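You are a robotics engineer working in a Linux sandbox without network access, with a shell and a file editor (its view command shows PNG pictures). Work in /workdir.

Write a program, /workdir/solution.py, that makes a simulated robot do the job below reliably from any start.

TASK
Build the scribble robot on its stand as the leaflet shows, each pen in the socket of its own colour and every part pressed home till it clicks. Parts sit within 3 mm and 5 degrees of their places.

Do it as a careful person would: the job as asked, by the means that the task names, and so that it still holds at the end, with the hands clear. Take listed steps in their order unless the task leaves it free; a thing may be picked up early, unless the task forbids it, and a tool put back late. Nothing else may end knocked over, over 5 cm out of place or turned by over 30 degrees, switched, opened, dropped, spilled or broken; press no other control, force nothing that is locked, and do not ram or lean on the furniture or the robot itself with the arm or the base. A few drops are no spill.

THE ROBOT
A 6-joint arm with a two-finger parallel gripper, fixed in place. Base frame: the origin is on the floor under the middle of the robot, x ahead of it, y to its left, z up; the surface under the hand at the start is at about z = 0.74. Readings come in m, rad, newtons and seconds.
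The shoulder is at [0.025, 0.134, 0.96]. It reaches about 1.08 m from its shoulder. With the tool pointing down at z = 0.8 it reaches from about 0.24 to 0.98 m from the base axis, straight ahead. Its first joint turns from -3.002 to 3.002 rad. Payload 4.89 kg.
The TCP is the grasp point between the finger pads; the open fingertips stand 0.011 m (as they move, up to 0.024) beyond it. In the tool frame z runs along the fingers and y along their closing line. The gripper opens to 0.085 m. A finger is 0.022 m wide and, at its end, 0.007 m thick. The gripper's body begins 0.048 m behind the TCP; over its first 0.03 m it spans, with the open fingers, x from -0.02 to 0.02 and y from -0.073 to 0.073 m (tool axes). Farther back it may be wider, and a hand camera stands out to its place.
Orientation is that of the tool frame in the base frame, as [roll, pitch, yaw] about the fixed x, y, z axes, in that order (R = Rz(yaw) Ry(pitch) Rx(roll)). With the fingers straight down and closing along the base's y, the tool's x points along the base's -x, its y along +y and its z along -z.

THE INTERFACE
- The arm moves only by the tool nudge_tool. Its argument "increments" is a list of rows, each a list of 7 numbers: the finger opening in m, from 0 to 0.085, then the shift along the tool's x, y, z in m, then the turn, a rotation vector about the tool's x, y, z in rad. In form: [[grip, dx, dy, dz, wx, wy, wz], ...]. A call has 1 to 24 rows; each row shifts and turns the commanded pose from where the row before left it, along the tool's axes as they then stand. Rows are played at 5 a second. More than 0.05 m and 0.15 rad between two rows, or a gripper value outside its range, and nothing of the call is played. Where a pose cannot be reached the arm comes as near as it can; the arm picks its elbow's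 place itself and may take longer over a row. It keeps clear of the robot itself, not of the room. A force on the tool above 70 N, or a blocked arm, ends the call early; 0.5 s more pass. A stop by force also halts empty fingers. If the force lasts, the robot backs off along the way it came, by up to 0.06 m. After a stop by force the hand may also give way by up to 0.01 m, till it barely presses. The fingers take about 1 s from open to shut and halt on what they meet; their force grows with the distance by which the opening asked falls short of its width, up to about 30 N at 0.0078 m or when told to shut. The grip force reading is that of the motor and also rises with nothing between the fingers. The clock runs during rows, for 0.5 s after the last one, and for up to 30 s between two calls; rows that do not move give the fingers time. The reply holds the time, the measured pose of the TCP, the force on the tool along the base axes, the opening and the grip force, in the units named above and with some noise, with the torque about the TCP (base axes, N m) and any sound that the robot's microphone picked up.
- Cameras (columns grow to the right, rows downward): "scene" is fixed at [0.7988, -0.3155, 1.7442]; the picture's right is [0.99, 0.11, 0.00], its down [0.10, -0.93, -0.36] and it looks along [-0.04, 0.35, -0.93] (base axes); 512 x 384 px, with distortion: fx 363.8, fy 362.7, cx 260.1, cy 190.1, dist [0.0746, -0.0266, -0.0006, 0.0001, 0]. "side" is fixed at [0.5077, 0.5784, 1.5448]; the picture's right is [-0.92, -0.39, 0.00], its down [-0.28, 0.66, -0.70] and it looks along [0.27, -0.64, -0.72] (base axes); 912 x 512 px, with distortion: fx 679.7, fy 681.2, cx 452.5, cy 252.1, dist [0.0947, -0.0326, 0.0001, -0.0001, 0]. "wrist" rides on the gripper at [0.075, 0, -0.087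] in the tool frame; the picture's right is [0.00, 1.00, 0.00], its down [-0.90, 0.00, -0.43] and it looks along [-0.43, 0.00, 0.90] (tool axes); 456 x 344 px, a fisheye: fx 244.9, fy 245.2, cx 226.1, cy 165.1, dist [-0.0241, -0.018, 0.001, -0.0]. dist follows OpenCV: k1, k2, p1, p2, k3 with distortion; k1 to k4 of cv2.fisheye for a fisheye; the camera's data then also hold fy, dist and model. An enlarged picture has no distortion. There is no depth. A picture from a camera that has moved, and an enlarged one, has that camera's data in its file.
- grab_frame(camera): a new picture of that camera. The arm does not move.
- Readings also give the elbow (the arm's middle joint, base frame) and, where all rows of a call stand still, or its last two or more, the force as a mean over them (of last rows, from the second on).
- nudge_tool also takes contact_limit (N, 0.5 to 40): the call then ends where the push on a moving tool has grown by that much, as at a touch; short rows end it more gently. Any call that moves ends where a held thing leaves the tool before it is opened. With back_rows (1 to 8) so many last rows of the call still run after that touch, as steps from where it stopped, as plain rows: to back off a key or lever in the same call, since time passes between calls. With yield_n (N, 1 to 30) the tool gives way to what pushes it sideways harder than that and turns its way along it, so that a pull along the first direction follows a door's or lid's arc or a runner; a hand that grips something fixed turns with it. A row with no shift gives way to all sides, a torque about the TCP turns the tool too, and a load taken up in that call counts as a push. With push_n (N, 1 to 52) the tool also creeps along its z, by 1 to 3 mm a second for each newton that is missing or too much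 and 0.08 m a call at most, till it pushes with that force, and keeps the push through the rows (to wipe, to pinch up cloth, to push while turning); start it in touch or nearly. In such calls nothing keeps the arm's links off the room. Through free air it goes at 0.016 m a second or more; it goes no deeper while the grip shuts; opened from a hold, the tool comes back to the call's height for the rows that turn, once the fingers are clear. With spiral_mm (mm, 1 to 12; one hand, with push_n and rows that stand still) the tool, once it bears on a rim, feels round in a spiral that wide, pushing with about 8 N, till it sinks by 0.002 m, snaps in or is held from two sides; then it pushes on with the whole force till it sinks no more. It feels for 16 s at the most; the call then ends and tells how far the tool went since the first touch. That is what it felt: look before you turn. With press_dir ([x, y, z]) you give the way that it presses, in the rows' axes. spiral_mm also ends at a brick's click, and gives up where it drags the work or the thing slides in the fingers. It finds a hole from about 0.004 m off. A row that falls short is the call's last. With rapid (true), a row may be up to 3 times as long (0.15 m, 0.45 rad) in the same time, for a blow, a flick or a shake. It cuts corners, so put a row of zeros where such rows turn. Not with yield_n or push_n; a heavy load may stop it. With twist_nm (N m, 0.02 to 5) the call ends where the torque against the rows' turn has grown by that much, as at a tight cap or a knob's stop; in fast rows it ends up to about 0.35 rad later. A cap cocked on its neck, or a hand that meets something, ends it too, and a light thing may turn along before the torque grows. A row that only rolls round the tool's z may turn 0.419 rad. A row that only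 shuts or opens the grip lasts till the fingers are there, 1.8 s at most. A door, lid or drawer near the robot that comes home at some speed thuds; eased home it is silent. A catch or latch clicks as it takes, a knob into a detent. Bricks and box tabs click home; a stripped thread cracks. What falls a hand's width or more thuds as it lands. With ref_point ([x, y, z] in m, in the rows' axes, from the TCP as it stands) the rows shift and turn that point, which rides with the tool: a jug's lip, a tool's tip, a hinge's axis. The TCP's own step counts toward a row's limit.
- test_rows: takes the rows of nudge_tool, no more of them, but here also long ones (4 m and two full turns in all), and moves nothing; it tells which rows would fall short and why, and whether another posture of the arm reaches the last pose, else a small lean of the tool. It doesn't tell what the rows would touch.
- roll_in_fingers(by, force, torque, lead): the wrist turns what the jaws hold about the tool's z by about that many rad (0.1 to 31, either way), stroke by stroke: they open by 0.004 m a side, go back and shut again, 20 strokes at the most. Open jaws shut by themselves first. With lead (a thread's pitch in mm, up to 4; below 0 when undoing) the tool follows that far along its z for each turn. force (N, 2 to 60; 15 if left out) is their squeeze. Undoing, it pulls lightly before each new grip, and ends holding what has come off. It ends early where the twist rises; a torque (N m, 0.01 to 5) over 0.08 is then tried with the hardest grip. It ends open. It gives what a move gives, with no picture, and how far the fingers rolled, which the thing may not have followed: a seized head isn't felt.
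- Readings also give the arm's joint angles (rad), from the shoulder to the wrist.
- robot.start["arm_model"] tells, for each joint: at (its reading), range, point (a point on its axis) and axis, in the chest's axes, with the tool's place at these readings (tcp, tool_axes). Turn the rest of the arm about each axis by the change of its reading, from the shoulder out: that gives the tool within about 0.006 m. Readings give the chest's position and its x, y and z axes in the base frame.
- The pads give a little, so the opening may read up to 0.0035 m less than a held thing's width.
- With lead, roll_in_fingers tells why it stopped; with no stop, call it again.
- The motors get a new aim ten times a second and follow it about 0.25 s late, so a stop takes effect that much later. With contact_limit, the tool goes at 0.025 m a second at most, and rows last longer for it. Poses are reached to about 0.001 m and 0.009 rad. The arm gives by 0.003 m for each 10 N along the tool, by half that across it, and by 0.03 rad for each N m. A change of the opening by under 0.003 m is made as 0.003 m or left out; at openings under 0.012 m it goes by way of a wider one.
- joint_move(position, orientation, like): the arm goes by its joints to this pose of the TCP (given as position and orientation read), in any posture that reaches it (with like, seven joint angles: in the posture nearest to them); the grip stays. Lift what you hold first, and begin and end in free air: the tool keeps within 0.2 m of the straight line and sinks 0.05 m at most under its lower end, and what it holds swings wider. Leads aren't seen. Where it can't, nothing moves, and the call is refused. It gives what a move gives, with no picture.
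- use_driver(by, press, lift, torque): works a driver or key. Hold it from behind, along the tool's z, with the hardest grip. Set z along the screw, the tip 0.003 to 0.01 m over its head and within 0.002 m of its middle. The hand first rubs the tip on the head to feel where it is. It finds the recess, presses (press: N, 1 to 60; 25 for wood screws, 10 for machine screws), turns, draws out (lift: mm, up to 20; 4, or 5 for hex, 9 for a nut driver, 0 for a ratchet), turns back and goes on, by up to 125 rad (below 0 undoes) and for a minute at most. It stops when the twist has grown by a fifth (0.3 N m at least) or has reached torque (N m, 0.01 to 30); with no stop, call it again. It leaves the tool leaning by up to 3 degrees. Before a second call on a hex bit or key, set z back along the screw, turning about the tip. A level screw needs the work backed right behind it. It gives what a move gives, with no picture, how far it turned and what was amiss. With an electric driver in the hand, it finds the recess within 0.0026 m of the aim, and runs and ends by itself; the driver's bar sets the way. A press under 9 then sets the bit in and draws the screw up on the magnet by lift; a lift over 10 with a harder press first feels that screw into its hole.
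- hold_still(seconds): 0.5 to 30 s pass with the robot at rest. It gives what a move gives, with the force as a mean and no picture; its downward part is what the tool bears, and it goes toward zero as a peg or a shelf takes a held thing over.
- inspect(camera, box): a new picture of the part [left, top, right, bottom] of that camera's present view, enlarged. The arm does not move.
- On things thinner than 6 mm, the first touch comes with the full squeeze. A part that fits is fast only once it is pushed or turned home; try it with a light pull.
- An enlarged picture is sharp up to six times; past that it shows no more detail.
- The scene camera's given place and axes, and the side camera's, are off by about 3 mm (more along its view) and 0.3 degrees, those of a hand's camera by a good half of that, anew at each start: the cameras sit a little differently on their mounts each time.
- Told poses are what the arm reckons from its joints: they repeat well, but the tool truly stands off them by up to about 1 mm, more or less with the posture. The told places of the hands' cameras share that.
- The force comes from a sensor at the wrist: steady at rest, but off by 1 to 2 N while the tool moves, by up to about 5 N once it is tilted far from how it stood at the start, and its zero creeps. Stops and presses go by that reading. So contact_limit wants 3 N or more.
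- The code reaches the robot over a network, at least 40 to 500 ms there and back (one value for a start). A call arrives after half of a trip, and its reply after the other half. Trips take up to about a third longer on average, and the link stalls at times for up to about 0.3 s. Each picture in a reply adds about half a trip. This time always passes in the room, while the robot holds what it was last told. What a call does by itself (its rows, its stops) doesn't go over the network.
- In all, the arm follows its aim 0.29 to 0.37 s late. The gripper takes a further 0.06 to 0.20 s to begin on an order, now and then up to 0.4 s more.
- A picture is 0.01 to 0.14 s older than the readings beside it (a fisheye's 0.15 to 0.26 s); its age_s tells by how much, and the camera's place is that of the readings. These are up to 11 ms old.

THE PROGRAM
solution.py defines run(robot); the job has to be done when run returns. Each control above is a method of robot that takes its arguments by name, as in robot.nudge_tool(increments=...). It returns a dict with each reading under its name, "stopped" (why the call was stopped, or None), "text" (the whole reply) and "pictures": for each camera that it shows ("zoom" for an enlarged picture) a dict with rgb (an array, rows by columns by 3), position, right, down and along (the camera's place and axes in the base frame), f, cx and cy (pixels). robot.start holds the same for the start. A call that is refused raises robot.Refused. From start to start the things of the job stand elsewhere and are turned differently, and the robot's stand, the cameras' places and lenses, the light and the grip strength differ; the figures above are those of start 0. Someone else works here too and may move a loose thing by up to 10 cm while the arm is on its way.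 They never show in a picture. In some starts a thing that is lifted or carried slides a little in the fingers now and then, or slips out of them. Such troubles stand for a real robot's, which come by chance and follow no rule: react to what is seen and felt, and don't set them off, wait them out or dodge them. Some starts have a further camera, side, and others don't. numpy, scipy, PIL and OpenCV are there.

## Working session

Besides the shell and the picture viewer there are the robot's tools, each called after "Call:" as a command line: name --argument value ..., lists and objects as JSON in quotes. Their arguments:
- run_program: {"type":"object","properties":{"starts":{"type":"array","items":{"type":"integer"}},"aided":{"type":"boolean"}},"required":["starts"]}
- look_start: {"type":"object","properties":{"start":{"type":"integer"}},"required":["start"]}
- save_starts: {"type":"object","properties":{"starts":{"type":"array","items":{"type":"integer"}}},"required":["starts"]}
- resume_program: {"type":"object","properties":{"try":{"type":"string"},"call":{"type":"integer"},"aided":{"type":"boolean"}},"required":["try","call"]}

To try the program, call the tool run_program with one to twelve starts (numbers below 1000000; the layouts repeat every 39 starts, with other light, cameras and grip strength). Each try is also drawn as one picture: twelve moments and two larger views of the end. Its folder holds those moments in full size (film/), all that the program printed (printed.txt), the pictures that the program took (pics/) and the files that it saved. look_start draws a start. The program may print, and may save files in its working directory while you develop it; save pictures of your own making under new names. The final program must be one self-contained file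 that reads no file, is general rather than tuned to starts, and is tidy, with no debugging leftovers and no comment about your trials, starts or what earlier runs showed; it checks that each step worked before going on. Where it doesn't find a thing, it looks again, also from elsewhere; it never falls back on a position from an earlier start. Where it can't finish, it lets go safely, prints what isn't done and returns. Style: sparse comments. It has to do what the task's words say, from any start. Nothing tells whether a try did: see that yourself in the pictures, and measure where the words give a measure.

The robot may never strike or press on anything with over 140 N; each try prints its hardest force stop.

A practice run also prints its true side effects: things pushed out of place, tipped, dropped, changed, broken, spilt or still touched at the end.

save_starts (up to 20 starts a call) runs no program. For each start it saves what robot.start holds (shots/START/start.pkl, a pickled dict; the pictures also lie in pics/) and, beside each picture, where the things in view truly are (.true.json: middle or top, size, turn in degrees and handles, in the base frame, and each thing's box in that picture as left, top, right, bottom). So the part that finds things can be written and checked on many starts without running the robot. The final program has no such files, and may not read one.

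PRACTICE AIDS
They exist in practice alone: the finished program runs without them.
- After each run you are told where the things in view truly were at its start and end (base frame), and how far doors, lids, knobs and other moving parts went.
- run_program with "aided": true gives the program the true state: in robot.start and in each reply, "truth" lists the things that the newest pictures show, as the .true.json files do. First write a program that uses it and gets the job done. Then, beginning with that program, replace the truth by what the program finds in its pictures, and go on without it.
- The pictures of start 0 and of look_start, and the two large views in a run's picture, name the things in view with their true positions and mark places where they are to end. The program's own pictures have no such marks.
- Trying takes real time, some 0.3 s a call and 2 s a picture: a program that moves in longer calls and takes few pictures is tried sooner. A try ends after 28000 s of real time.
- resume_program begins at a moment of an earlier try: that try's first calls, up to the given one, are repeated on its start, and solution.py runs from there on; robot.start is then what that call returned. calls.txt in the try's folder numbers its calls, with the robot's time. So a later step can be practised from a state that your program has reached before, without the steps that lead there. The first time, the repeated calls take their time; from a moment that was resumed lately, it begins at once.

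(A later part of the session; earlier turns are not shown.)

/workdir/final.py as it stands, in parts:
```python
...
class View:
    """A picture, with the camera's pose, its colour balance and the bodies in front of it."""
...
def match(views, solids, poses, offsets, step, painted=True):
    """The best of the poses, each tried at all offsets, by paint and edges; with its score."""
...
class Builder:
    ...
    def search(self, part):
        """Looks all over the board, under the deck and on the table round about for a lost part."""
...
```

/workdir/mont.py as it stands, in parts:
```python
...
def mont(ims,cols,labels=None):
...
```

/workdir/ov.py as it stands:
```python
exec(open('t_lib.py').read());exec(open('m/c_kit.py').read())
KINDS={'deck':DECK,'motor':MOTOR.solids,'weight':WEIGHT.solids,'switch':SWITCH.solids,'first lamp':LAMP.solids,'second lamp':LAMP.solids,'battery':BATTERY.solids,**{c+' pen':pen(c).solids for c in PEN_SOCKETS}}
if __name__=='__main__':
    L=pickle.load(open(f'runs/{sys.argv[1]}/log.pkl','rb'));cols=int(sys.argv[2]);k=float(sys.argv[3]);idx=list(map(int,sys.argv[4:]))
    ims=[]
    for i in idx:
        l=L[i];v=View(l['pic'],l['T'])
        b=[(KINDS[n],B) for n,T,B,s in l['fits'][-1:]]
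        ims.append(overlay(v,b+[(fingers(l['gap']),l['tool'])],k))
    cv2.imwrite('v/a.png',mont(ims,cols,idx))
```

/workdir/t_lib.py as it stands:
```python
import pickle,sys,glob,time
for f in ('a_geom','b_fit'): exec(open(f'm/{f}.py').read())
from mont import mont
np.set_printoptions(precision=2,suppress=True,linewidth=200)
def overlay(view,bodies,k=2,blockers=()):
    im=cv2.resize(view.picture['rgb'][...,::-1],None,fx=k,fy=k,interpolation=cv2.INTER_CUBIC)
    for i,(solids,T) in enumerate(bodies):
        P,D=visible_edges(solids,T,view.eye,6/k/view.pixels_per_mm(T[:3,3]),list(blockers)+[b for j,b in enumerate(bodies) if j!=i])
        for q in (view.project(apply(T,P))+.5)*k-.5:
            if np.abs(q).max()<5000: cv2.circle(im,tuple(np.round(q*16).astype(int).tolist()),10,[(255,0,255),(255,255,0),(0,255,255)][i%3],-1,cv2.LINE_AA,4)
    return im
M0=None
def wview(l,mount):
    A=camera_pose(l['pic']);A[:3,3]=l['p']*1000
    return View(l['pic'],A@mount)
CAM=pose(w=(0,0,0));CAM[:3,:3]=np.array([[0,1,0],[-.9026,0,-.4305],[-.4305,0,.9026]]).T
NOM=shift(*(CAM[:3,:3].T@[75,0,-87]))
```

Call:
run_program --starts '[2,4,5,7,25,26,29,32]'

```text
start 2: the program ran to its end; ended at 3409 s after 1699 calls; force stops 0; side effects: bot deck tipped; picture: runs/021_start2/film.png
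truly, at the start (base frame, m): red felt pen middle [0.63, 0.163, 0.819], turned -45.0 degrees; blue felt pen middle [0.545, 0.078, 0.819], turned -45.0 degrees; green felt pen middle [0.672, 0.205, 0.819], turned -45.0 degrees; purple felt pen middle [0.587, 0.12, 0.819], turned -45.0 degrees; shaker motor middle [0.834, -0.205, 0.782], turned -45.0 degrees; off-centre weight middle [0.89, -0.261, 0.781], turned -45.0 degrees; teal block battery middle [0.902, -0.145, 0.789], turned -45.0 degrees; plug-in switch middle [0.958, -0.194, 0.78], turned -45.0 degrees; plug-in lamp middle [0.619, 0.039, 0.783], turned -45.0 degrees; plug-in lamp middle [0.668, 0.088, 0.783], turned -45.0 degrees
truly, at the end (base frame, m): red felt pen middle [0.74, 0.087, 0.772], turned -93.0 degrees; blue felt pen middle [0.543, 0.077, 0.819], turned -56.0 degrees; green felt pen middle [0.742, 0.299, 0.747], turned 44.0 degrees; purple felt pen middle [0.592, 0.143, 0.809], turned 92.0 degrees; shaker motor middle [0.617, 0.091, 0.834], turned -46.0 degrees; off-centre weight middle [0.83, -0.104, 0.771], turned 139.0 degrees; teal block battery middle [0.681, 0.178, 0.774], turned -45.0 degrees; plug-in switch middle [0.595, 0.054, 0.864], turned -46.0 degrees; plug-in lamp middle [0.582, 0.127, 0.854], turned -46.0 degrees; plug-in lamp middle [0.652, 0.055, 0.815], turned -126.0 degrees; round deck middle [0.609, 0.088, 0.826], turned -46.0 degrees; scribble robot board middle [0.778, -0.036, 0.782], turned -45.0 degrees
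FAILED weight: the hand cannot get at it
FAILED battery: the hand cannot get at it
FAILED purple pen: the deck is not where it was seen
FAILED green pen: the deck is not where it was seen
FAILED blue pen: it is not where it was seen
FAILED red pen: the hand cannot get at it
dropped 7 troubles 98
slid 3 snaps 5 cpu 891

start 4: the program ran to its end; ended at 881 s after 471 calls; force stops 0; side effects: none; picture: runs/021_start4/film.png
truly, at the start (base frame, m): red felt pen middle [0.524, 0.198, 0.819], turned -45.0 degrees; blue felt pen middle [0.439, 0.113, 0.819], turned -45.0 degrees; green felt pen middle [0.566, 0.24, 0.819], turned -45.0 degrees; purple felt pen middle [0.481, 0.155, 0.819], turned -45.0 degrees; shaker motor middle [0.728, -0.17, 0.782], turned -45.0 degrees; off-centre weight middle [0.784, -0.226, 0.781], turned -45.0 degrees; teal block battery middle [0.795, -0.11, 0.789], turned -45.0 degrees; plug-in switch middle [0.852, -0.159, 0.78], turned -45.0 degrees; plug-in lamp middle [0.513, 0.074, 0.783], turned -45.0 degrees; plug-in lamp middle [0.562, 0.124, 0.783], turned -45.0 degrees
truly, at the end (base frame, m): red felt pen middle [0.618, 0.01, 0.82], turned -77.0 degrees; blue felt pen middle [0.675, -0.052, 0.82], turned 11.0 degrees; green felt pen middle [0.812, 0.022, 0.772], turned 52.0 degrees; purple felt pen middle [0.583, 0.232, 0.772], turned 122.0 degrees; shaker motor middle [0.678, 0.007, 0.841], turned -47.0 degrees; off-centre weight middle [0.684, 0.0, 0.857], turned -47.0 degrees; teal block battery middle [0.813, -0.053, 0.778], turned -12.0 degrees; plug-in switch middle [0.728, -0.072, 0.773], turned -17.0 degrees; plug-in lamp middle [0.641, 0.047, 0.842], turned -47.0 degrees; plug-in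 lamp middle [0.714, -0.033, 0.842], turned -47.0 degrees; round deck middle [0.678, 0.007, 0.829], turned -47.0 degrees; scribble robot board middle [0.672, 0.0, 0.782], turned -45.0 degrees
FAILED switch: the hand cannot get at it
FAILED battery: the hand cannot get at it
FAILED purple pen: the hand cannot get at it
FAILED green pen: the hand cannot get at it
dropped 7 troubles 43
slid 4 snaps 6 cpu 306

start 5: the program ran to its end; ended at 624 s after 244 calls; force stops 0; side effects: none; picture: runs/021_start5/film.png
truly, at the start (base frame, m): red felt pen middle [0.594, 0.127, 0.819], turned -45.0 degrees; blue felt pen middle [0.51, 0.042, 0.819], turned -45.0 degrees; green felt pen middle [0.637, 0.17, 0.819], turned -45.0 degrees; purple felt pen middle [0.552, 0.085, 0.819], turned -45.0 degrees; shaker motor middle [0.799, -0.24, 0.782], turned -45.0 degrees; off-centre weight middle [0.855, -0.296, 0.781], turned -45.0 degrees; teal block battery middle [0.866, -0.18, 0.789], turned -45.0 degrees; plug-in switch middle [0.923, -0.23, 0.78], turned -45.0 degrees; plug-in lamp middle [0.583, 0.004, 0.783], turned -45.0 degrees; plug-in lamp middle [0.633, 0.053, 0.783], turned -45.0 degrees
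truly, at the end (base frame, m): red felt pen middle [0.594, 0.127, 0.819], turned -45.0 degrees; blue felt pen middle [0.509, 0.042, 0.819], turned -45.0 degrees; green felt pen middle [0.636, 0.17, 0.819], turned -45.0 degrees; purple felt pen middle [0.552, 0.085, 0.819], turned -45.0 degrees; shaker motor middle [0.78, -0.155, 0.775], turned 3.0 degrees; off-centre weight middle [0.855, -0.296, 0.781], turned -45.0 degrees; teal block battery middle [0.866, -0.18, 0.789], turned -45.0 degrees; plug-in switch middle [0.923, -0.23, 0.78], turned -45.0 degrees; plug-in lamp middle [0.583, 0.004, 0.783], turned -45.0 degrees; plug-in lamp middle [0.633, 0.053, 0.783], turned -45.0 degrees; round deck middle [0.75, -0.064, 0.829], turned -45.0 degrees; scribble robot board middle [0.742, -0.071, 0.782], turned -45.0 degrees
FAILED motor: the hand cannot get at it
dropped 1 troubles 11
slid 0 snaps 0 cpu 175

start 7: the program ran to its end; ended at 944 s after 414 calls; force stops 0; side effects: none; picture: runs/021_start7/film.png
truly, at the start (base frame, m): red felt pen middle [0.665, 0.269, 0.819], turned -45.0 degrees; blue felt pen middle [0.58, 0.184, 0.819], turned -45.0 degrees; green felt pen middle [0.708, 0.311, 0.819], turned -45.0 degrees; purple felt pen middle [0.623, 0.226, 0.819], turned -45.0 degrees; shaker motor middle [0.87, -0.099, 0.782], turned -45.0 degrees; off-centre weight middle [0.926, -0.155, 0.781], turned -45.0 degrees; teal block battery middle [0.937, -0.039, 0.789], turned -45.0 degrees; plug-in switch middle [0.993, -0.088, 0.78], turned -45.0 degrees; plug-in lamp middle [0.654, 0.145, 0.783], turned -45.0 degrees; plug-in lamp middle [0.704, 0.194, 0.783], turned -45.0 degrees; round deck middle [0.82, 0.078, 0.829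], turned -45.0 degrees
truly, at the end (base frame, m): red felt pen middle [0.761, 0.078, 0.82], turned 124.0 degrees; blue felt pen middle [0.821, 0.019, 0.82], turned -45.0 degrees; green felt pen middle [0.88, 0.079, 0.82], turned -44.0 degrees; purple felt pen middle [0.82, 0.138, 0.82], turned 176.0 degrees; shaker motor middle [0.82, 0.078, 0.841], turned -44.0 degrees; off-centre weight middle [0.827, 0.072, 0.857], turned -45.0 degrees; teal block battery middle [0.961, -0.057, 0.779], turned 135.0 degrees; plug-in switch middle [1.001, -0.071, 0.773], turned -46.0 degrees; plug-in lamp middle [0.654, 0.145, 0.783], turned -45.0 degrees; plug-in lamp middle [0.662, 0.158, 0.772], turned 50.0 degrees; round deck middle [0.82, 0.078, 0.829], turned -44.0 degrees; scribble robot board middle [0.813, 0.071, 0.782], turned -45.0 degrees
FAILED switch: the hand cannot get at it
FAILED first lamp: the hand cannot get at it
FAILED second lamp: the hand cannot get at it
FAILED battery: the hand cannot get at it
dropped 5 troubles 42
slid 3 snaps 6 cpu 380

start 25: the program ran to its end; ended at 2570 s after 1311 calls; force stops 0; side effects: bot deck tipped; picture: runs/021_start25/film.png
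truly, at the start (base frame, m): red felt pen middle [0.63, 0.233, 0.819], turned -45.0 degrees; blue felt pen middle [0.545, 0.148, 0.819], turned -45.0 degrees; green felt pen middle [0.672, 0.276, 0.819], turned -45.0 degrees; purple felt pen middle [0.587, 0.191, 0.819], turned -45.0 degrees; shaker motor middle [0.834, -0.134, 0.782], turned -45.0 degrees; off-centre weight middle [0.89, -0.19, 0.781], turned -45.0 degrees; teal block battery middle [0.902, -0.074, 0.789], turned -45.0 degrees; plug-in switch middle [0.958, -0.124, 0.78], turned -45.0 degrees; plug-in lamp middle [0.619, 0.11, 0.783], turned -45.0 degrees; plug-in lamp middle [0.668, 0.159, 0.783], turned -45.0 degrees; round deck middle [0.785, 0.042, 0.829], turned -45.0 degrees; scribble robot board middle [0.778, 0.035, 0.782], turned -45.0 degrees
truly, at the end (base frame, m): red felt pen middle [0.585, 0.074, 0.772], turned 155.0 degrees; blue felt pen middle [0.367, 0.484, 0.794], turned 119.0 degrees; green felt pen middle [0.802, 0.241, 0.747], turned -141.0 degrees; purple felt pen middle [0.467, 0.42, 0.794], turned 112.0 degrees; shaker motor middle [0.417, 0.452, 0.773], turned 102.0 degrees; off-centre weight middle [0.415, 0.461, 0.757], turned 102.0 degrees; teal block battery middle [0.517, 0.433, 0.749], turned 143.0 degrees; plug-in switch middle [0.366, 0.441, 0.775], turned 102.0 degrees; plug-in lamp middle [0.428, 0.399, 0.772], turned 103.0 degrees; plug-in lamp middle [0.784, 0.239, 0.747], turned 28.0 degrees; scribble robot board middle [0.773, 0.032, 0.782], turned -45.0 degrees
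FAILED first lamp: the hand cannot get at it
FAILED battery: it did not click
FAILED green pen: the hand cannot get at it
FAILED blue pen: the deck is not where it was seen
FAILED red pen: the fingers did not close on it
dropped 5 troubles 71
slid 11 snaps 6 cpu 480

start 26: the program ran to its end; ended at 905 s after 482 calls; force stops 0; side effects: none; picture: runs/021_start26/film.png
truly, at the start (base frame, m): red felt pen middle [0.594, 0.127, 0.819], turned -45.0 degrees; blue felt pen middle [0.51, 0.042, 0.819], turned -45.0 degrees; green felt pen middle [0.637, 0.17, 0.819], turned -45.0 degrees; purple felt pen middle [0.552, 0.085, 0.819], turned -45.0 degrees; shaker motor middle [0.799, -0.24, 0.782], turned -45.0 degrees; off-centre weight middle [0.855, -0.296, 0.781], turned -45.0 degrees; teal block battery middle [0.866, -0.18, 0.789], turned -45.0 degrees; plug-in switch middle [0.923, -0.23, 0.78], turned -45.0 degrees; plug-in lamp middle [0.583, 0.004, 0.783], turned -45.0 degrees; plug-in lamp middle [0.633, 0.053, 0.783], turned -45.0 degrees
truly, at the end (base frame, m): red felt pen middle [0.689, -0.063, 0.82], turned -60.0 degrees; blue felt pen middle [0.748, -0.123, 0.82], turned -45.0 degrees; green felt pen middle [0.754, 0.177, 0.747], turned -97.0 degrees; purple felt pen middle [0.739, 0.031, 0.772], turned -81.0 degrees; shaker motor middle [0.748, -0.064, 0.841], turned -45.0 degrees; off-centre weight middle [0.756, -0.069, 0.857], turned -34.0 degrees; teal block battery middle [0.784, -0.029, 0.848], turned -45.0 degrees; plug-in switch middle [0.711, -0.1, 0.839], turned -45.0 degrees; plug-in lamp middle [0.71, -0.025, 0.842], turned -147.0 degrees; plug-in lamp middle [0.786, -0.102, 0.842], turned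 -46.0 degrees; round deck middle [0.748, -0.064, 0.829], turned -45.0 degrees; scribble robot board middle [0.742, -0.071, 0.782], turned -45.0 degrees
FAILED purple pen: the hand cannot get at it
FAILED green pen: the hand cannot get at it
dropped 7 troubles 25
slid 4 snaps 8 cpu 223

start 29: the program ran to its end; ended at 724 s after 419 calls; force stops 0; side effects: none; picture: runs/021_start29/film.png
truly, at the start (base frame, m): red felt pen middle [0.559, 0.092, 0.819], turned -45.0 degrees; blue felt pen middle [0.474, 0.007, 0.819], turned -45.0 degrees; green felt pen middle [0.602, 0.134, 0.819], turned -45.0 degrees; purple felt pen middle [0.517, 0.049, 0.819], turned -45.0 degrees; shaker motor middle [0.764, -0.276, 0.782], turned -45.0 degrees; off-centre weight middle [0.82, -0.332, 0.781], turned -45.0 degrees; teal block battery middle [0.831, -0.216, 0.789], turned -45.0 degrees; plug-in switch middle [0.887, -0.265, 0.78], turned -45.0 degrees; plug-in lamp middle [0.548, -0.032, 0.783], turned -45.0 degrees; plug-in lamp middle [0.598, 0.018, 0.783], turned -45.0 degrees; round deck middle [0.714, -0.099, 0.829], turned -45.0 degrees
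truly, at the end (base frame, m): red felt pen middle [0.654, -0.099, 0.82], turned -45.0 degrees; blue felt pen middle [0.713, -0.159, 0.82], turned 145.0 degrees; green felt pen middle [0.739, 0.018, 0.772], turned -99.0 degrees; purple felt pen middle [0.714, -0.04, 0.82], turned 154.0 degrees; shaker motor middle [0.713, -0.099, 0.841], turned -45.0 degrees; off-centre weight middle [0.72, -0.106, 0.857], turned -45.0 degrees; teal block battery middle [0.817, -0.117, 0.778], turned 92.0 degrees; plug-in switch middle [0.676, -0.136, 0.839], turned -45.0 degrees; plug-in lamp middle [0.675, -0.061, 0.842], turned -45.0 degrees; plug-in lamp middle [0.751, -0.138, 0.842], turned -45.0 degrees; round deck middle [0.713, -0.099, 0.829], turned -45.0 degrees; scribble robot board middle [0.707, -0.106, 0.782], turned -45.0 degrees
FAILED battery: the hand cannot get at it
FAILED green pen: the hand cannot get at it
dropped 5 troubles 23
slid 0 snaps 8 cpu 150

start 32: the program ran to its end; ended at 1236 s after 710 calls; force stops 0; side effects: none; picture: runs/021_start32/film.png
truly, at the start (base frame, m): red felt pen middle [0.665, 0.127, 0.819], turned -45.0 degrees; blue felt pen middle [0.58, 0.042, 0.819], turned -45.0 degrees; green felt pen middle [0.708, 0.17, 0.819], turned -45.0 degrees; purple felt pen middle [0.623, 0.085, 0.819], turned -45.0 degrees; shaker motor middle [0.87, -0.24, 0.782], turned -45.0 degrees; off-centre weight middle [0.926, -0.296, 0.781], turned -45.0 degrees; teal block battery middle [0.937, -0.18, 0.789], turned -45.0 degrees; plug-in switch middle [0.993, -0.23, 0.78], turned -45.0 degrees; plug-in lamp middle [0.654, 0.004, 0.783], turned -45.0 degrees; plug-in lamp middle [0.704, 0.053, 0.783], turned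 -45.0 degrees; round deck middle [0.82, -0.064, 0.829], turned -45.0 degrees; scribble robot board middle [0.813, -0.071, 0.782], turned -45.0 degrees
truly, at the end (base frame, m): red felt pen middle [0.762, -0.062, 0.82], turned 99.0 degrees; blue felt pen middle [0.82, -0.123, 0.82], turned -47.0 degrees; green felt pen middle [0.881, -0.065, 0.82], turned 65.0 degrees; purple felt pen middle [0.823, -0.004, 0.82], turned -93.0 degrees; shaker motor middle [0.822, -0.064, 0.841], turned -47.0 degrees; off-centre weight middle [0.828, -0.07, 0.857], turned -47.0 degrees; teal block battery middle [0.858, -0.029, 0.848], turned -47.0 degrees; plug-in switch middle [0.784, -0.099, 0.839], turned -47.0 degrees; plug-in lamp middle [0.785, -0.024, 0.842], turned -12.0 degrees; plug-in lamp middle [0.842, -0.117, 0.831], turned -144.0 degrees; round deck middle [0.822, -0.064, 0.829], turned -47.0 degrees; scribble robot board middle [0.814, -0.071, 0.782], turned -45.0 degrees
FAILED first lamp: the hand cannot get at it
FAILED battery: it did not click
dropped 8 troubles 27
slid 11 snaps 8 cpu 205
```

```bash
cd /workdir && cat > tr.py <<'E'
import sys,re
for r in sys.argv[1:]:
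    print('---',r);seen=set();part=None
    for l in open(f'runs/{r}/trace.txt'):
        if m:=re.match(r'== fetch (.*) t\d',l): part=m[1]
        if re.search(r'DROPPED|EXAMINE|TROUBLE|STAGE|tilt [3-9]\d|STOP',l):
            l=re.sub(r'\d\.\d\d/\d\.\d\d ','',l.strip());l=re.sub(r' cpu.*','',l);l=re.sub(r' +',' ',l)
            k=(part,re.sub(r'[-\d\. #]','',l))
            if k in seen: continue
            seen.add(k);print(l[:150])
E
python3 tr.py 021_start{4,5,7,26,29}
```

```text
--- 021_start4
DROPPED motor at row 4 of 11
!! TROUBLE in insert it slipped out of the fingers
#16 EXAMINE [ 80. -35. 23.] score 0.82 [ 79.47 -36. 24.57] axis [ 0. -0. 1.]
DROPPED switch at row 7 of 14
!! TROUBLE in insert it slipped out of the fingers
#40 EXAMINE [90. -5. 5.] score 0.73 [88.22 -6.54 7.84] axis [-0.47 0.88 -0.02]
!! TROUBLE in fetch the hand cannot get at it
DROPPED battery at row 5 of 10
!! TROUBLE in insert it slipped out of the fingers
#83 EXAMINE [135. 50. 41.] score 0.46 [130.6 57.29 21.01] axis [-0.81 -0.45 0.37]
!! TROUBLE in fetch the hand cannot get at it
DROPPED purple pen at row 5 of 12
!! TROUBLE in insert it slipped out of the fingers
#112 EXAMINE [-230. 155. -7.] score 0.79 [-223.29 140.69 8.98] axis [0.08 0.99 0.07]
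!! TROUBLE in fetch the hand cannot get at it
DROPPED green pen at row 10 of 16
!! TROUBLE in insert it slipped out of the fingers
#141 EXAMINE [ 40. 110. 5.] score 0.87 [ 44.31 107.22 9.4 ] axis [-0.98 -0.19 0.05]
!! TROUBLE in fetch the hand cannot get at it
DROPPED blue pen at row 8 of 16
!! TROUBLE in insert it slipped out of the fingers
#168 EXAMINE [-150. -25. 11.] score 0.74 [-154.74 -17.87 2.34] axis [-0.2 0.98 -0.07]
plan STAGE [-138.25 -41.89 7.96] [100.9 -41.7 100.9] w 16 30 tips [-1. 0. 94.1] tilt 1/5 back 45 out [0. 0. 0.]
plan direct w 16 30 tips [ 3.7 -0. 82.4] tilt 58/30 back 45 out [0. 0. 0.]
DROPPED red pen at row 3 of 12
!! TROUBLE in insert it slipped out of the fingers
#190 EXAMINE [-145. -90. 5.] score 0.90 [-142.02 -94.94 10.44] axis [ 0.21 -0.98 0.06]
plan direct w 16 30 tips [ 0.6 -0. 83. ] tilt 57/30 back 45 out [0. 0. 0.]
--- 021_start5
DROPPED motor at row 5 of 11
!! TROUBLE in insert it slipped out of the fingers
#16 EXAMINE [ 85. -30. 17.] score 0.49 [ 82.38 -30.92 15.34] axis [-0.22 -0.27 0.94]
!! TROUBLE in fetch it is not where it was seen
!! TROUBLE in search it was not found
!! TROUBLE in fetch it was not found
!! TROUBLE in fetch the hand cannot get at it
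--- 021_start7
DROPPED switch at row 0 of 14
!! TROUBLE in insert it slipped out of the fingers
#32 EXAMINE [230. 35. 17.] score 0.72 [234.24 38.42 8.26] axis [ 0.01 0.99 -0.17]
!! TROUBLE in fetch the hand cannot get at it
DROPPED first lamp at row 3 of 12
!! TROUBLE in insert it slipped out of the fingers
#59 EXAMINE [-165. -45. 11.] score 0.80 [-164.75 -60.26 18.7 ] axis [ 0. -0. 1.]
!! TROUBLE in fetch the hand cannot get at it
!! TROUBLE in fetch the hand cannot get at it
t564 [164.7 -50.49 44.44] [ 0.6 -0.2 -0.4] F [0.2, 0.2, 0.0] gap 0.0 !STOP stopped in row 5: the held thing left the tool; the commanded pose is
!! TROUBLE in insert it slipped out of the fingers
#106 EXAMINE [175. 40. 17.] score 0.71 [175.92 41.05 15.78] axis [-0.36 -0.91 0.23]
plan direct w 26.5 40.5 tips [-0. -4.2 33.8] tilt 32/45 back 45 out [0. 0. 0.]
DROPPED battery at row 8 of 24
!! TROUBLE in fetch the hand cannot get at it
DROPPED purple pen at row 2 of 12
!! TROUBLE in insert it slipped out of the fingers
#139 EXAMINE [-130. 70. 11.] score 0.78 [-125.95 72.6 12.87] axis [0.83 0.55 0.11]
DROPPED red pen at row 7 of 12
!! TROUBLE in insert it slipped out of the fingers
#171 EXAMINE [-65. -10. 83.] score 0.70 [-69.96 -9.79 75.49] axis [0.4 0.13 0.91]
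--- 021_start26
DROPPED motor at row 6 of 11
!! TROUBLE in insert it slipped out of the fingers
#16 EXAMINE [ 40. -10. 83.] score 0.78 [ 39.46 -12.45 83.94] axis [-0. 0. 1.]
DROPPED weight at row 0 of 14
!! TROUBLE in insert it slipped out of the fingers
#32 EXAMINE [260. -95. 5.] score 0.76 [257.16 -98.39 6.24] axis [ 0.56 -0.83 -0. ]
plan STAGE [-104.61 -61.59 6.47] [ 89.4 -11.7 -11.7] w 30.4 44.4 tips [ 9.2 -0.8 10.3] tilt 20/20 back 45 out [0. 0. 0.]
plan direct w 30.4 44.4 tips [ 9.2 4.1 12.3] tilt 55/35 back 45 out [0. 0. 0.]
DROPPED second lamp at row 3 of 8
!! TROUBLE in insert it slipped out of the fingers
#70 EXAMINE [-105. -15. 5.] score 0.61 [-97.74 -10.26 7.96] axis [-0.92 -0.36 -0.13]
plan STAGE [-87.36 -67.33 6.97] [ 35.2 -84.9 35.2] w 14 28 tips [-3.1 -0. 14.6] tilt 22/15 back 45 out [0. 0. 0.]
plan direct w 14 28 tips [ 3.2 -0. 12.6] tilt 55/35 back 45 out [0. 0. 0.]
DROPPED battery at row 2 of 10
!! TROUBLE in insert it slipped out of the fingers
#92 EXAMINE [120. 20. 41.] score 0.74 [119.77 21.28 32.67] axis [-0.01 -0. 1. ]
DROPPED purple pen at row 6 of 12
!! TROUBLE in insert it slipped out of the fingers
#108 EXAMINE [-55. 90. 17.] score 0.73 [-51.16 101.67 1.89] axis [ 0.55 0.83 -0.1 ]
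!! TROUBLE in fetch the hand cannot get at it
DROPPED green pen at row 7 of 16
!! TROUBLE in insert it slipped out of the fingers
#135 EXAMINE [-135. 210. -19.] score 0.80 [-133.77 206. -16.19] axis [0.83 0.56 0.03]
!! TROUBLE in fetch the hand cannot get at it
DROPPED red pen at row 7 of 12
!! TROUBLE in insert it slipped out of the fingers
#170 EXAMINE [-100. -155. 11.] score 0.89 [-100.88 -157.4 9.48] axis [ 0.66 -0.75 0.04]
plan direct w 16 30 tips [ 3.7 -0. 82.4] tilt 58/30 back 45 out [0. 0. 0.]
--- 021_start29
DROPPED motor at row 6 of 11
!! TROUBLE in insert it slipped out of the fingers
#16 EXAMINE [ 40. -10. 83.] score 0.80 [ 39.93 -10.96 84.1 ] axis [ 0. -0. 1.]
DROPPED battery at row 2 of 10
!! TROUBLE in insert it slipped out of the fingers
#66 EXAMINE [90. 65. 23.] score 0.74 [89.35 65.67 13.59] axis [ 0.63 -0.77 -0. ]
!! TROUBLE in fetch the hand cannot get at it
DROPPED purple pen at row 7 of 12
!! TROUBLE in insert it slipped out of the fingers
#93 EXAMINE [-70. 30. 77.] score 0.87 [-68.15 29.83 83.88] axis [ 0.45 -0.1 0.89]
DROPPED green pen at row 5 of 16
!! TROUBLE in insert it slipped out of the fingers
#109 EXAMINE [-80. 100. 11.] score 0.55 [-96.31 89.27 1.96] axis [-0.82 -0.56 -0.13]
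!! TROUBLE in fetch the hand cannot get at it
DROPPED blue pen at row 2 of 16
!! TROUBLE in insert it slipped out of the fingers
#136 EXAMINE [-110. -95. 5.] score 0.91 [-97.83 -98.45 10.18] axis [ 0.96 -0.27 0.04]
plan STAGE [-138.19 -41.82 7.96] [100.8 -41.8 100.8] w 16 30 tips [-6. -0. 87.5] tilt 3/5 back 45 out [0. 0. 0.]
plan direct w 16 30 tips [ 3.7 -0. 82.4] tilt 58/30 back 45 out [0. 0. 0.]
```

```bash
cd /workdir && cat > ex.py <<'E'
exec(open('ov.py').read().split("if __name__")[0])
# ex.py run:idx ... : both examine views with the found pose
ims=[];lab=[]
for a in sys.argv[1:]:
    r,i=a.split(':');i=int(i);L=pickle.load(open(f'runs/{r[:3]}_start{r[4:]}/log.pkl','rb'))
    n,_,B,s=L[i]['fits'][-1]
    for j in (i-1,i):
        v=View(L[j]['pic'],L[j]['T']);ims.append(cv2.resize(overlay(v,[(KINDS[n],B)],1.0),(300,300),interpolation=cv2.INTER_AREA) if j==i else cv2.resize(v.picture['rgb'][...,::-1],(300,300),interpolation=cv2.INTER_AREA));lab.append(a if j==i else '')
cv2.imwrite('v/a.png',mont(ims,6,lab))
E
python3 ex.py 021_4:40 021_4:83 021_4:168 021_5:16 021_7:32 021_7:59 021_26:70 021_26:108 021_29:109 021_29:66 021_7:106 021_4:141
```

```text
(no output)
```

View /workdir/v/a.png

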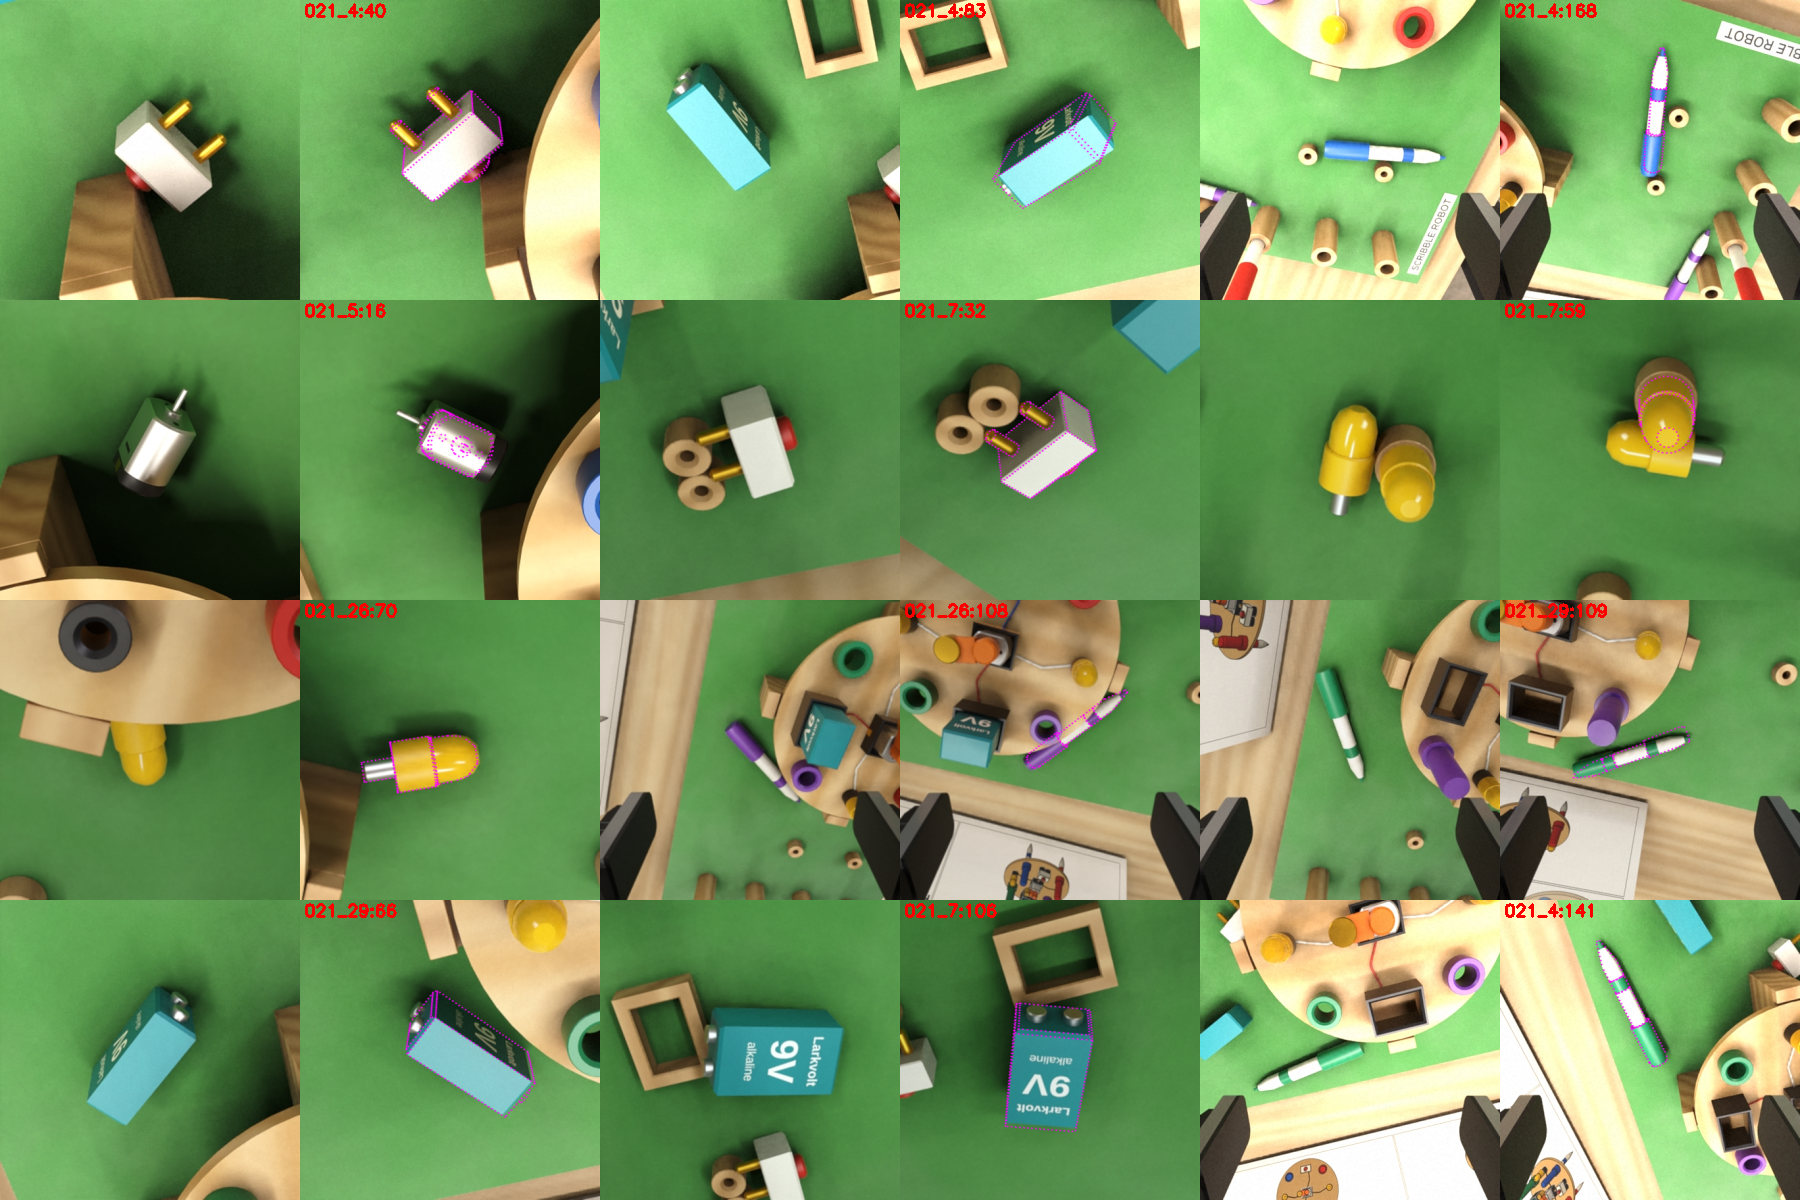

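```bash
cd /workdir && python3 tr.py 021_start{2,25,32} | grep -v "slipped out" | cut -c1-130 | awk '/^---/{n=0} n++<30'
```

```text
--- 021_start2
DROPPED motor at row 0 of 11
#16 EXAMINE [ 190. -160. -1.] score 0.78 [ 190.51 -160.93 -0.17] axis [0. 0. 1.]
DROPPED weight at row 9 of 14
#32 EXAMINE [ 55. -15. 65.] score 0.78 [ 51.47 -11.74 63.06] axis [-0.06 0.03 -1. ]
!! TROUBLE in fetch the hand cannot get at it
DROPPED first lamp at row 3 of 12
#67 EXAMINE [-130. 25. 5.] score 0.80 [-127.11 24.97 7.22] axis [-0.96 -0.26 -0. ]
plan STAGE [-87.38 -67.31 6.97] [ 35.3 -84.9 35.3] w 14 28 tips [-3.9 -0. 17.8] tilt 10/10 back 45 out [0. 0. 0.]
plan direct w 14 28 tips [ 4.1 -0. 13.8] tilt 55/35 back 45 out [0. 0. 0.]
DROPPED battery at row 3 of 10
#99 EXAMINE [120. 10. -1.] score 0.64 [117.62 13.75 8.86] axis [ 0.6 -0.8 0. ]
plan direct w 26.5 33.5 tips [ 0. 2.1 31.6] tilt 45/45 back 45 out [0. 0. 0.]
!! TROUBLE in insert it did not click
!! TROUBLE in fetch it is not where it was seen
!! TROUBLE in fetch the hand cannot get at it
DROPPED purple pen at row 2 of 12
#142 EXAMINE [-145. 65. 17.] score 0.89 [-145.52 76.08 8.84] axis [0.48 0.87 0.04]
plan STAGE [-138.29 -41.92 7.96] [100.9 -41.6 100.9] w 16 30 tips [-2.7 -0. 83.8] tilt 18/20 back 45 out [0. 0. 0.]
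plan direct w 16 30 tips [ 3.7 -0. 82.4] tilt 58/30 back 45 out [0. 0. 0.]
!! TROUBLE in insert it is not in its place
!! TROUBLE in insert the deck is not where it was seen
!! TROUBLE in locate_deck the deck was not found
!! TROUBLE in fetch it is not where it was seen
!! TROUBLE in locate_deck the deck was not found
#309 EXAMINE [-200. -45. 11.] score 0.28 [-187.91 -63.13 -8.1 ] axis [-0.83 0.54 0.11]
DROPPED green pen at row 0 of 24
!! TROUBLE in insert the deck is not where it was seen
!! TROUBLE in fetch it is not where it was seen
!! TROUBLE in locate_deck the deck was not found
--- 021_start25
#25 EXAMINE [-0. 10. 94.] score 0.70 [-0.3 10.41 94.43] axis [-0. 0. 1.]
DROPPED switch at row 1 of 14
#34 EXAMINE [200. 25. 17.] score 0.67 [200.64 28.48 7.73] axis [ 0.18 0.98 -0.02]
plan STAGE [-88.85 -68.88 8. ] [ -41.8 -100.8 100.8] w 26 40 tips [-0. 3. 25.] tilt 1/0 back 45 out [0. 0. 0.]
plan direct w 26 40 tips [ 0. 2.7 13.4] tilt 41/50 back 45 out [0. 0. 0.]
DROPPED first lamp at row 6 of 12
#60 EXAMINE [75. 0. 41.] score 0.06 [ 67.14 -12.98 49.1 ] axis [ 0.95 -0.28 -0.11]
!! TROUBLE in fetch the hand cannot get at it
t520 [164.66 -49.98 62.62] [-0.4 0.3 -0.3] F [0.2, 0.6, -0.9] gap 0.0 !STOP stopped in row 5: the held thing left the tool; the co
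#114 EXAMINE [165. 5. 11.] score 0.79 [165.09 -3.82 19.79] axis [0.01 0.91 0.42]
!! TROUBLE in insert it did not click
!! TROUBLE in fetch it is not where it was seen
#180 EXAMINE [-245. -45. 89.] score 0.80 [-246.76 -46.4 90.86] axis [ 0.02 -0.03 1. ]
DROPPED purple pen at row 17 of 24
plan direct w 16 30 tips [ 0.6 -0. 83. ] tilt 57/29 back 45 out [0. 0. 0.]
!! TROUBLE in fetch it is not where it was seen
#202 EXAMINE [-185. 200. 35.] score 0.35 [-184.41 191.34 31.2 ] axis [-0.26 -0.95 0.18]
DROPPED green pen at row 10 of 17
!! TROUBLE in fetch the hand cannot get at it
!! TROUBLE in fetch it is not where it was seen
#247 EXAMINE [-230. -140. 77.] score 0.75 [-226.05 -141.74 90.41] axis [ 0.02 -0.02 1. ]
!! TROUBLE in insert it is not in its place
!! TROUBLE in insert it did not click
!! TROUBLE in locate_deck the deck was not found
!! TROUBLE in insert the deck is not where it was seen
!! TROUBLE in fetch it is not where it was seen
!! TROUBLE in locate_deck the deck was not found
#418 EXAMINE [-230. 170. 23.] score 0.39 [-233.73 176.1 9.47] axis [-0.17 -0.25 0.95]
DROPPED red pen at row 6 of 12
--- 021_start32
DROPPED motor at row 0 of 11
#16 EXAMINE [150. -75. 17.] score 0.74 [147.72 -74.18 24.52] axis [-0. 0. 1.]
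DROPPED switch at row 0 of 14
#40 EXAMINE [235. -5. 11.] score 0.75 [234.22 -8.66 8.07] axis [ 0.07 -1. 0. ]
plan direct w 26 40 tips [ 0. 3.7 13.4] tilt 60/30 back 45 out [0. 0. 0.]
DROPPED first lamp at row 7 of 12
#56 EXAMINE [ 50. -10. 65.] score 0.68 [ 51.77 -11.63 67.12] axis [-0.99 0.14 0.01]
!! TROUBLE in fetch the hand cannot get at it
DROPPED second lamp at row 0 of 8
#83 EXAMINE [-170. -35. 5.] score 0.79 [-166.88 -37.93 7.46] axis [-0.84 0.54 -0. ]
plan STAGE [-87.34 -67.34 6.97] [ 35.2 -84.9 35.2] w 14 28 tips [-1. 0. 24.6] tilt 5/5 back 45 out [0. 0. 0.]
plan direct w 14 28 tips [ 4.1 -0. 13.8] tilt 55/35 back 45 out [0. 0. 0.]
DROPPED battery at row 0 of 10
#105 EXAMINE [190. 5. 29.] score 0.63 [192.68 3.74 21.04] axis [-0.8 0.53 0.28]
plan direct w 17.5 31.5 tips [-3.4 -0. 27.1] tilt 39/35 back 45 out [0. 0. 0.]
!! TROUBLE in insert it did not click
DROPPED purple pen at row 0 of 12
#171 EXAMINE [-250. -25. 71.] score 0.90 [-247.98 -23.99 94.18] axis [-0.06 0.01 1. ]
DROPPED green pen at row 3 of 16
#187 EXAMINE [-85. 55. 5.] score 0.84 [-66.74 47.05 7.22] axis [ 0.93 -0.37 0.01]
plan STAGE [-138.18 -41.81 7.96] [100.8 -41.8 100.8] w 12 26 tips [-4. -0. 51.7] tilt 4/5 back 45 out [-6.63 18.87 3. ]
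!! TROUBLE in fetch the fingers met something
plan direct w 16 30 tips [ 4.1 -0. 83.3] tilt 53/35 back 45 out [0. 0. 0.]
DROPPED red pen at row 0 of 12
#224 EXAMINE [-120. 65. 5.] score 0.91 [-117.79 64.67 7.92] axis [0.89 0.46 0.03]
plan STAGE [-138.18 -41.81 7.96] [100.8 -41.8 100.8] w 16 23 tips [-6. -0. 87.5] tilt 3/5 back 45 out [0. 0. 0.]
plan direct w 16 30 tips [ 3.7 -0. 82.4] tilt 58/30 back 45 out [0. 0. 0.]
```

```bash
cd /workdir && f=runs/021_start2/trace.txt; n=$(grep -n "tilt 45/45" $f | tail -1 | cut -d: -f1); sed -n "$n,+42p" $f | sed 's/  */ /g' | cut -c1-135; echo ...; n=$(grep -n "not in its place" $f | head -1 | cut -d: -f1); sed -n "$((n-15)),${n}p" $f | sed 's/  */ /g'| cut -c1-135
```

```text
 plan direct w 26.5 33.5 tips [ 0. 2.1 31.6] tilt 45/45 back 45 out [0. 0. 0.] cpu 1.1
 #100 battery sc 0.66 sh 0.75 on board [98.81 39.65 8.73] [86.5 28.8 28.6]
 t493 5 F [-0.2, -2.5, 2.6] gap 33.5 
 #101 grip 0.61/0.68 0.75/0.77 d [ 0.48 -5.86 0.26] [ 9.8 0.2 -0. ] !SLID battery
 t497 12 [-98.85 20.04 -22.79] [ 38.9 -115.9 -97.8] F [0.1, -2.2, 2.0] gap 26.4 
== insert battery t497 call 271
 t507 [ 0.25 0.19 63.24] [ 0.1 -0. -0.1] F [-0.6, -4.1, 2.7] gap 26.4 
 #102 deck sc 0.41 sh 0.94 d [-0.45 -0.24 -0.36] [-0.1 0. -0. ]
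 #103 grip 0.82/0.78 0.87/0.82 d [ 0.01 0.01 -0.01] [-0. 0.1 0.2] 
 t510 [ 1.1 0.24 26.44] [0.1 0.1 0. ] F [-0.7, -3.5, 2.7] gap 26.4 
 #104 deck sc 0.27 sh 0.97 d [-0.04 -0.06 -0.11] [-0. 0. -0.]
 #105 grip 0.81/0.80 0.88/0.80 d [-0.01 0.01 -0.01] [ 0. -0.1 -0. ] 
 t512 [ 1.1 -0.22 23.66] [ 0.1 -0. 0. ] F [-0.6, -3.2, 3.7] gap 26.4 
 t513 [-0.24 0.83 23.26] [ 0.1 -0. 0. ] F [-0.4, -3.3, 3.4] gap 26.4 
 t514 [ 0.18 -0.3 23.16] [ 0.1 -0. 0. ] F [-0.5, -3.6, 3.1] gap 26.4 
 t515 4 [-0.05 -0.41 14.61] [-0. -0. 0.1] F [-0.5, -3.3, 5.2] gap 26.4 touch
 t517 13 [-0.06 -0.45 13.91] [-0.4 -0. 0.1] F [1.0, -3.8, 5.4] gap 26.4 touch
 t519 19 [ 0.05 0.05 12.89] [-0.6 0.2 0.2] F [-1.4, -4.4, 6.0] gap 26.4 touch
 t521 25 [-0.16 1.08 11.56] [-0.6 0.3 0.3] F [-1.0, -5.3, 7.2] gap 26.4 touch
 t523 31 [-0.13 0.21 -0.34] [-1.4 0.3 0.5] F [-3.1, -4.1, 29.9] gap 26.4 
 t525 38 [-0.15 -0.19 -9.78] [-1.5 0.6 0.4] F [-4.7, -3.7, 35.2] gap 26.4 
 #106 grip 0.00/0.00 0.56/0.00 d [-0.04 -0.01 0.01] [-0.1 0.1 -0.1] 
!! TROUBLE in insert it did not click
== locate_deck t529 call 291
 #108 deck sc 0.65 sh 0.92 d [ 0.78 0.55 -0.08] [-0.1 -0. 3.2]
== fetch battery t535 call 295
 plan direct w 17.5 31.5 tips [ 0. -0. 34.] tilt 1/0 back 45 out [0. 0. 0.] cpu 0.1
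 #109 battery sc 0.57 sh 0.21 on board [ 6.68 61.37 49.04] [ -1. -1.9 169.3]
!! TROUBLE in fetch it is not where it was seen
== locate_deck t541 call 297
 #111 deck sc 0.64 sh 0.92 d [-0.27 -0.83 0.04] [-0.1 -0. 3.2]
== fetch battery t546 call 300
== search battery t546 call 300
 #117 EXAMINE [ 5. 40. 101.] 0.57/0.39 0.58/0.33 0.49/0.33 0.57/0.29 score 0.46 [ 8.09 49.72 92.88] axis [-0.09 -0.48 0.87] cpu 6.3
 #119 EXAMINE [-10. 65. 71.] 0.51/0.37 0.54/0.43 0.55/0.39 0.60/0.45 score 0.52 [ 3.17 66.25 64.54] axis [-0.14 -0.12 0.98] cpu 5.7
!! TROUBLE in fetch the hand cannot get at it
== locate_deck t582 call 316
 #121 deck sc 0.63 sh 0.93 d [0.95 0.55 0.52] [-0.1 -0. 3.2]
== fetch battery t604 call 319
!! TROUBLE in fetch the hand cannot get at it
== locate_deck t604 call 319
 #123 deck sc 0.65 sh 0.92 d [-0.31 -0.77 0.11] [-0.1 -0. 3.2]
== fetch battery t622 call 322
...
 t826 [ 0.32 -0.83 121.53] [-0.1 0.4 -0.4] F [0.5, -0.2, 1.0] gap 15.6 
 #151 deck sc 0.34 sh 0.85 d [ 0.01 0.24 -0.25] [-0. 0. 0.]
 #152 grip 0.83/0.98 0.83/0.97 d [-0.01 0.04 0.03] [ 0.1 -0.1 0.1] 
 t829 [ 0.19 -1.09 76.67] [ 0. 0.3 -0.4] F [0.6, -1.0, 1.0] gap 15.6 
 #153 deck sc 0.22 sh 0.76 d [-0.08 -0.27 0.05] [ 0. 0. -0.]
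 #154 grip 0.83/0.97 0.82/0.97 d [-0.01 -0. 0.01] [ 0. -0. -0.] 
 t832 [ 0.15 0.47 72.3 ] [ 0.1 0.2 -0.4] F [0.3, -0.6, 1.7] gap 15.6 
 t836 4 [-0.07 0.4 7.7 ] [ 0.1 0.2 -0.4] F [0.9, -0.6, 1.3] gap 15.6 touch
 t837 13 [0.71 0.33 4.33] [-0. -0.4 -0.5] F [0.1, -0.5, 2.0] gap 15.6 touch
 t839 19 [0.79 0.1 1.89] [-0.1 -0.2 -0.5] F [-0.3, -0.5, 4.3] gap 15.6 touch
 t841 25 [ 1.07 -0.17 1.56] [-0.2 -0.3 -0.5] F [-0.4, -0.4, 5.4] gap 15.6 touch
 t843 31 [0.93 0.51 1.13] [-0. -0.4 -0.4] F [-8.3, 0.2, 33.9] gap 15.6 
 t844 38 [3.18 0.26 0.33] [-0.2 -1.3 -0.7] F [-14.3, 2.2, 61.3] gap 15.6 heard: snap 
 #155 purple pen sc 0.00 sh 0.20 on board [-42.66 49.74 0.93] [-0.1 -0.2 0.4]
 #157 EXAMINE [-42. 52. 95.] 0.77/0.95 0.77/0.95 0.30/0.33 0.26/0.30 score 0.87 [-34.71 63.21 100.25] axis [-0. -0.05 1. ] cpu 4.9
!! TROUBLE in insert it is not in its place
```

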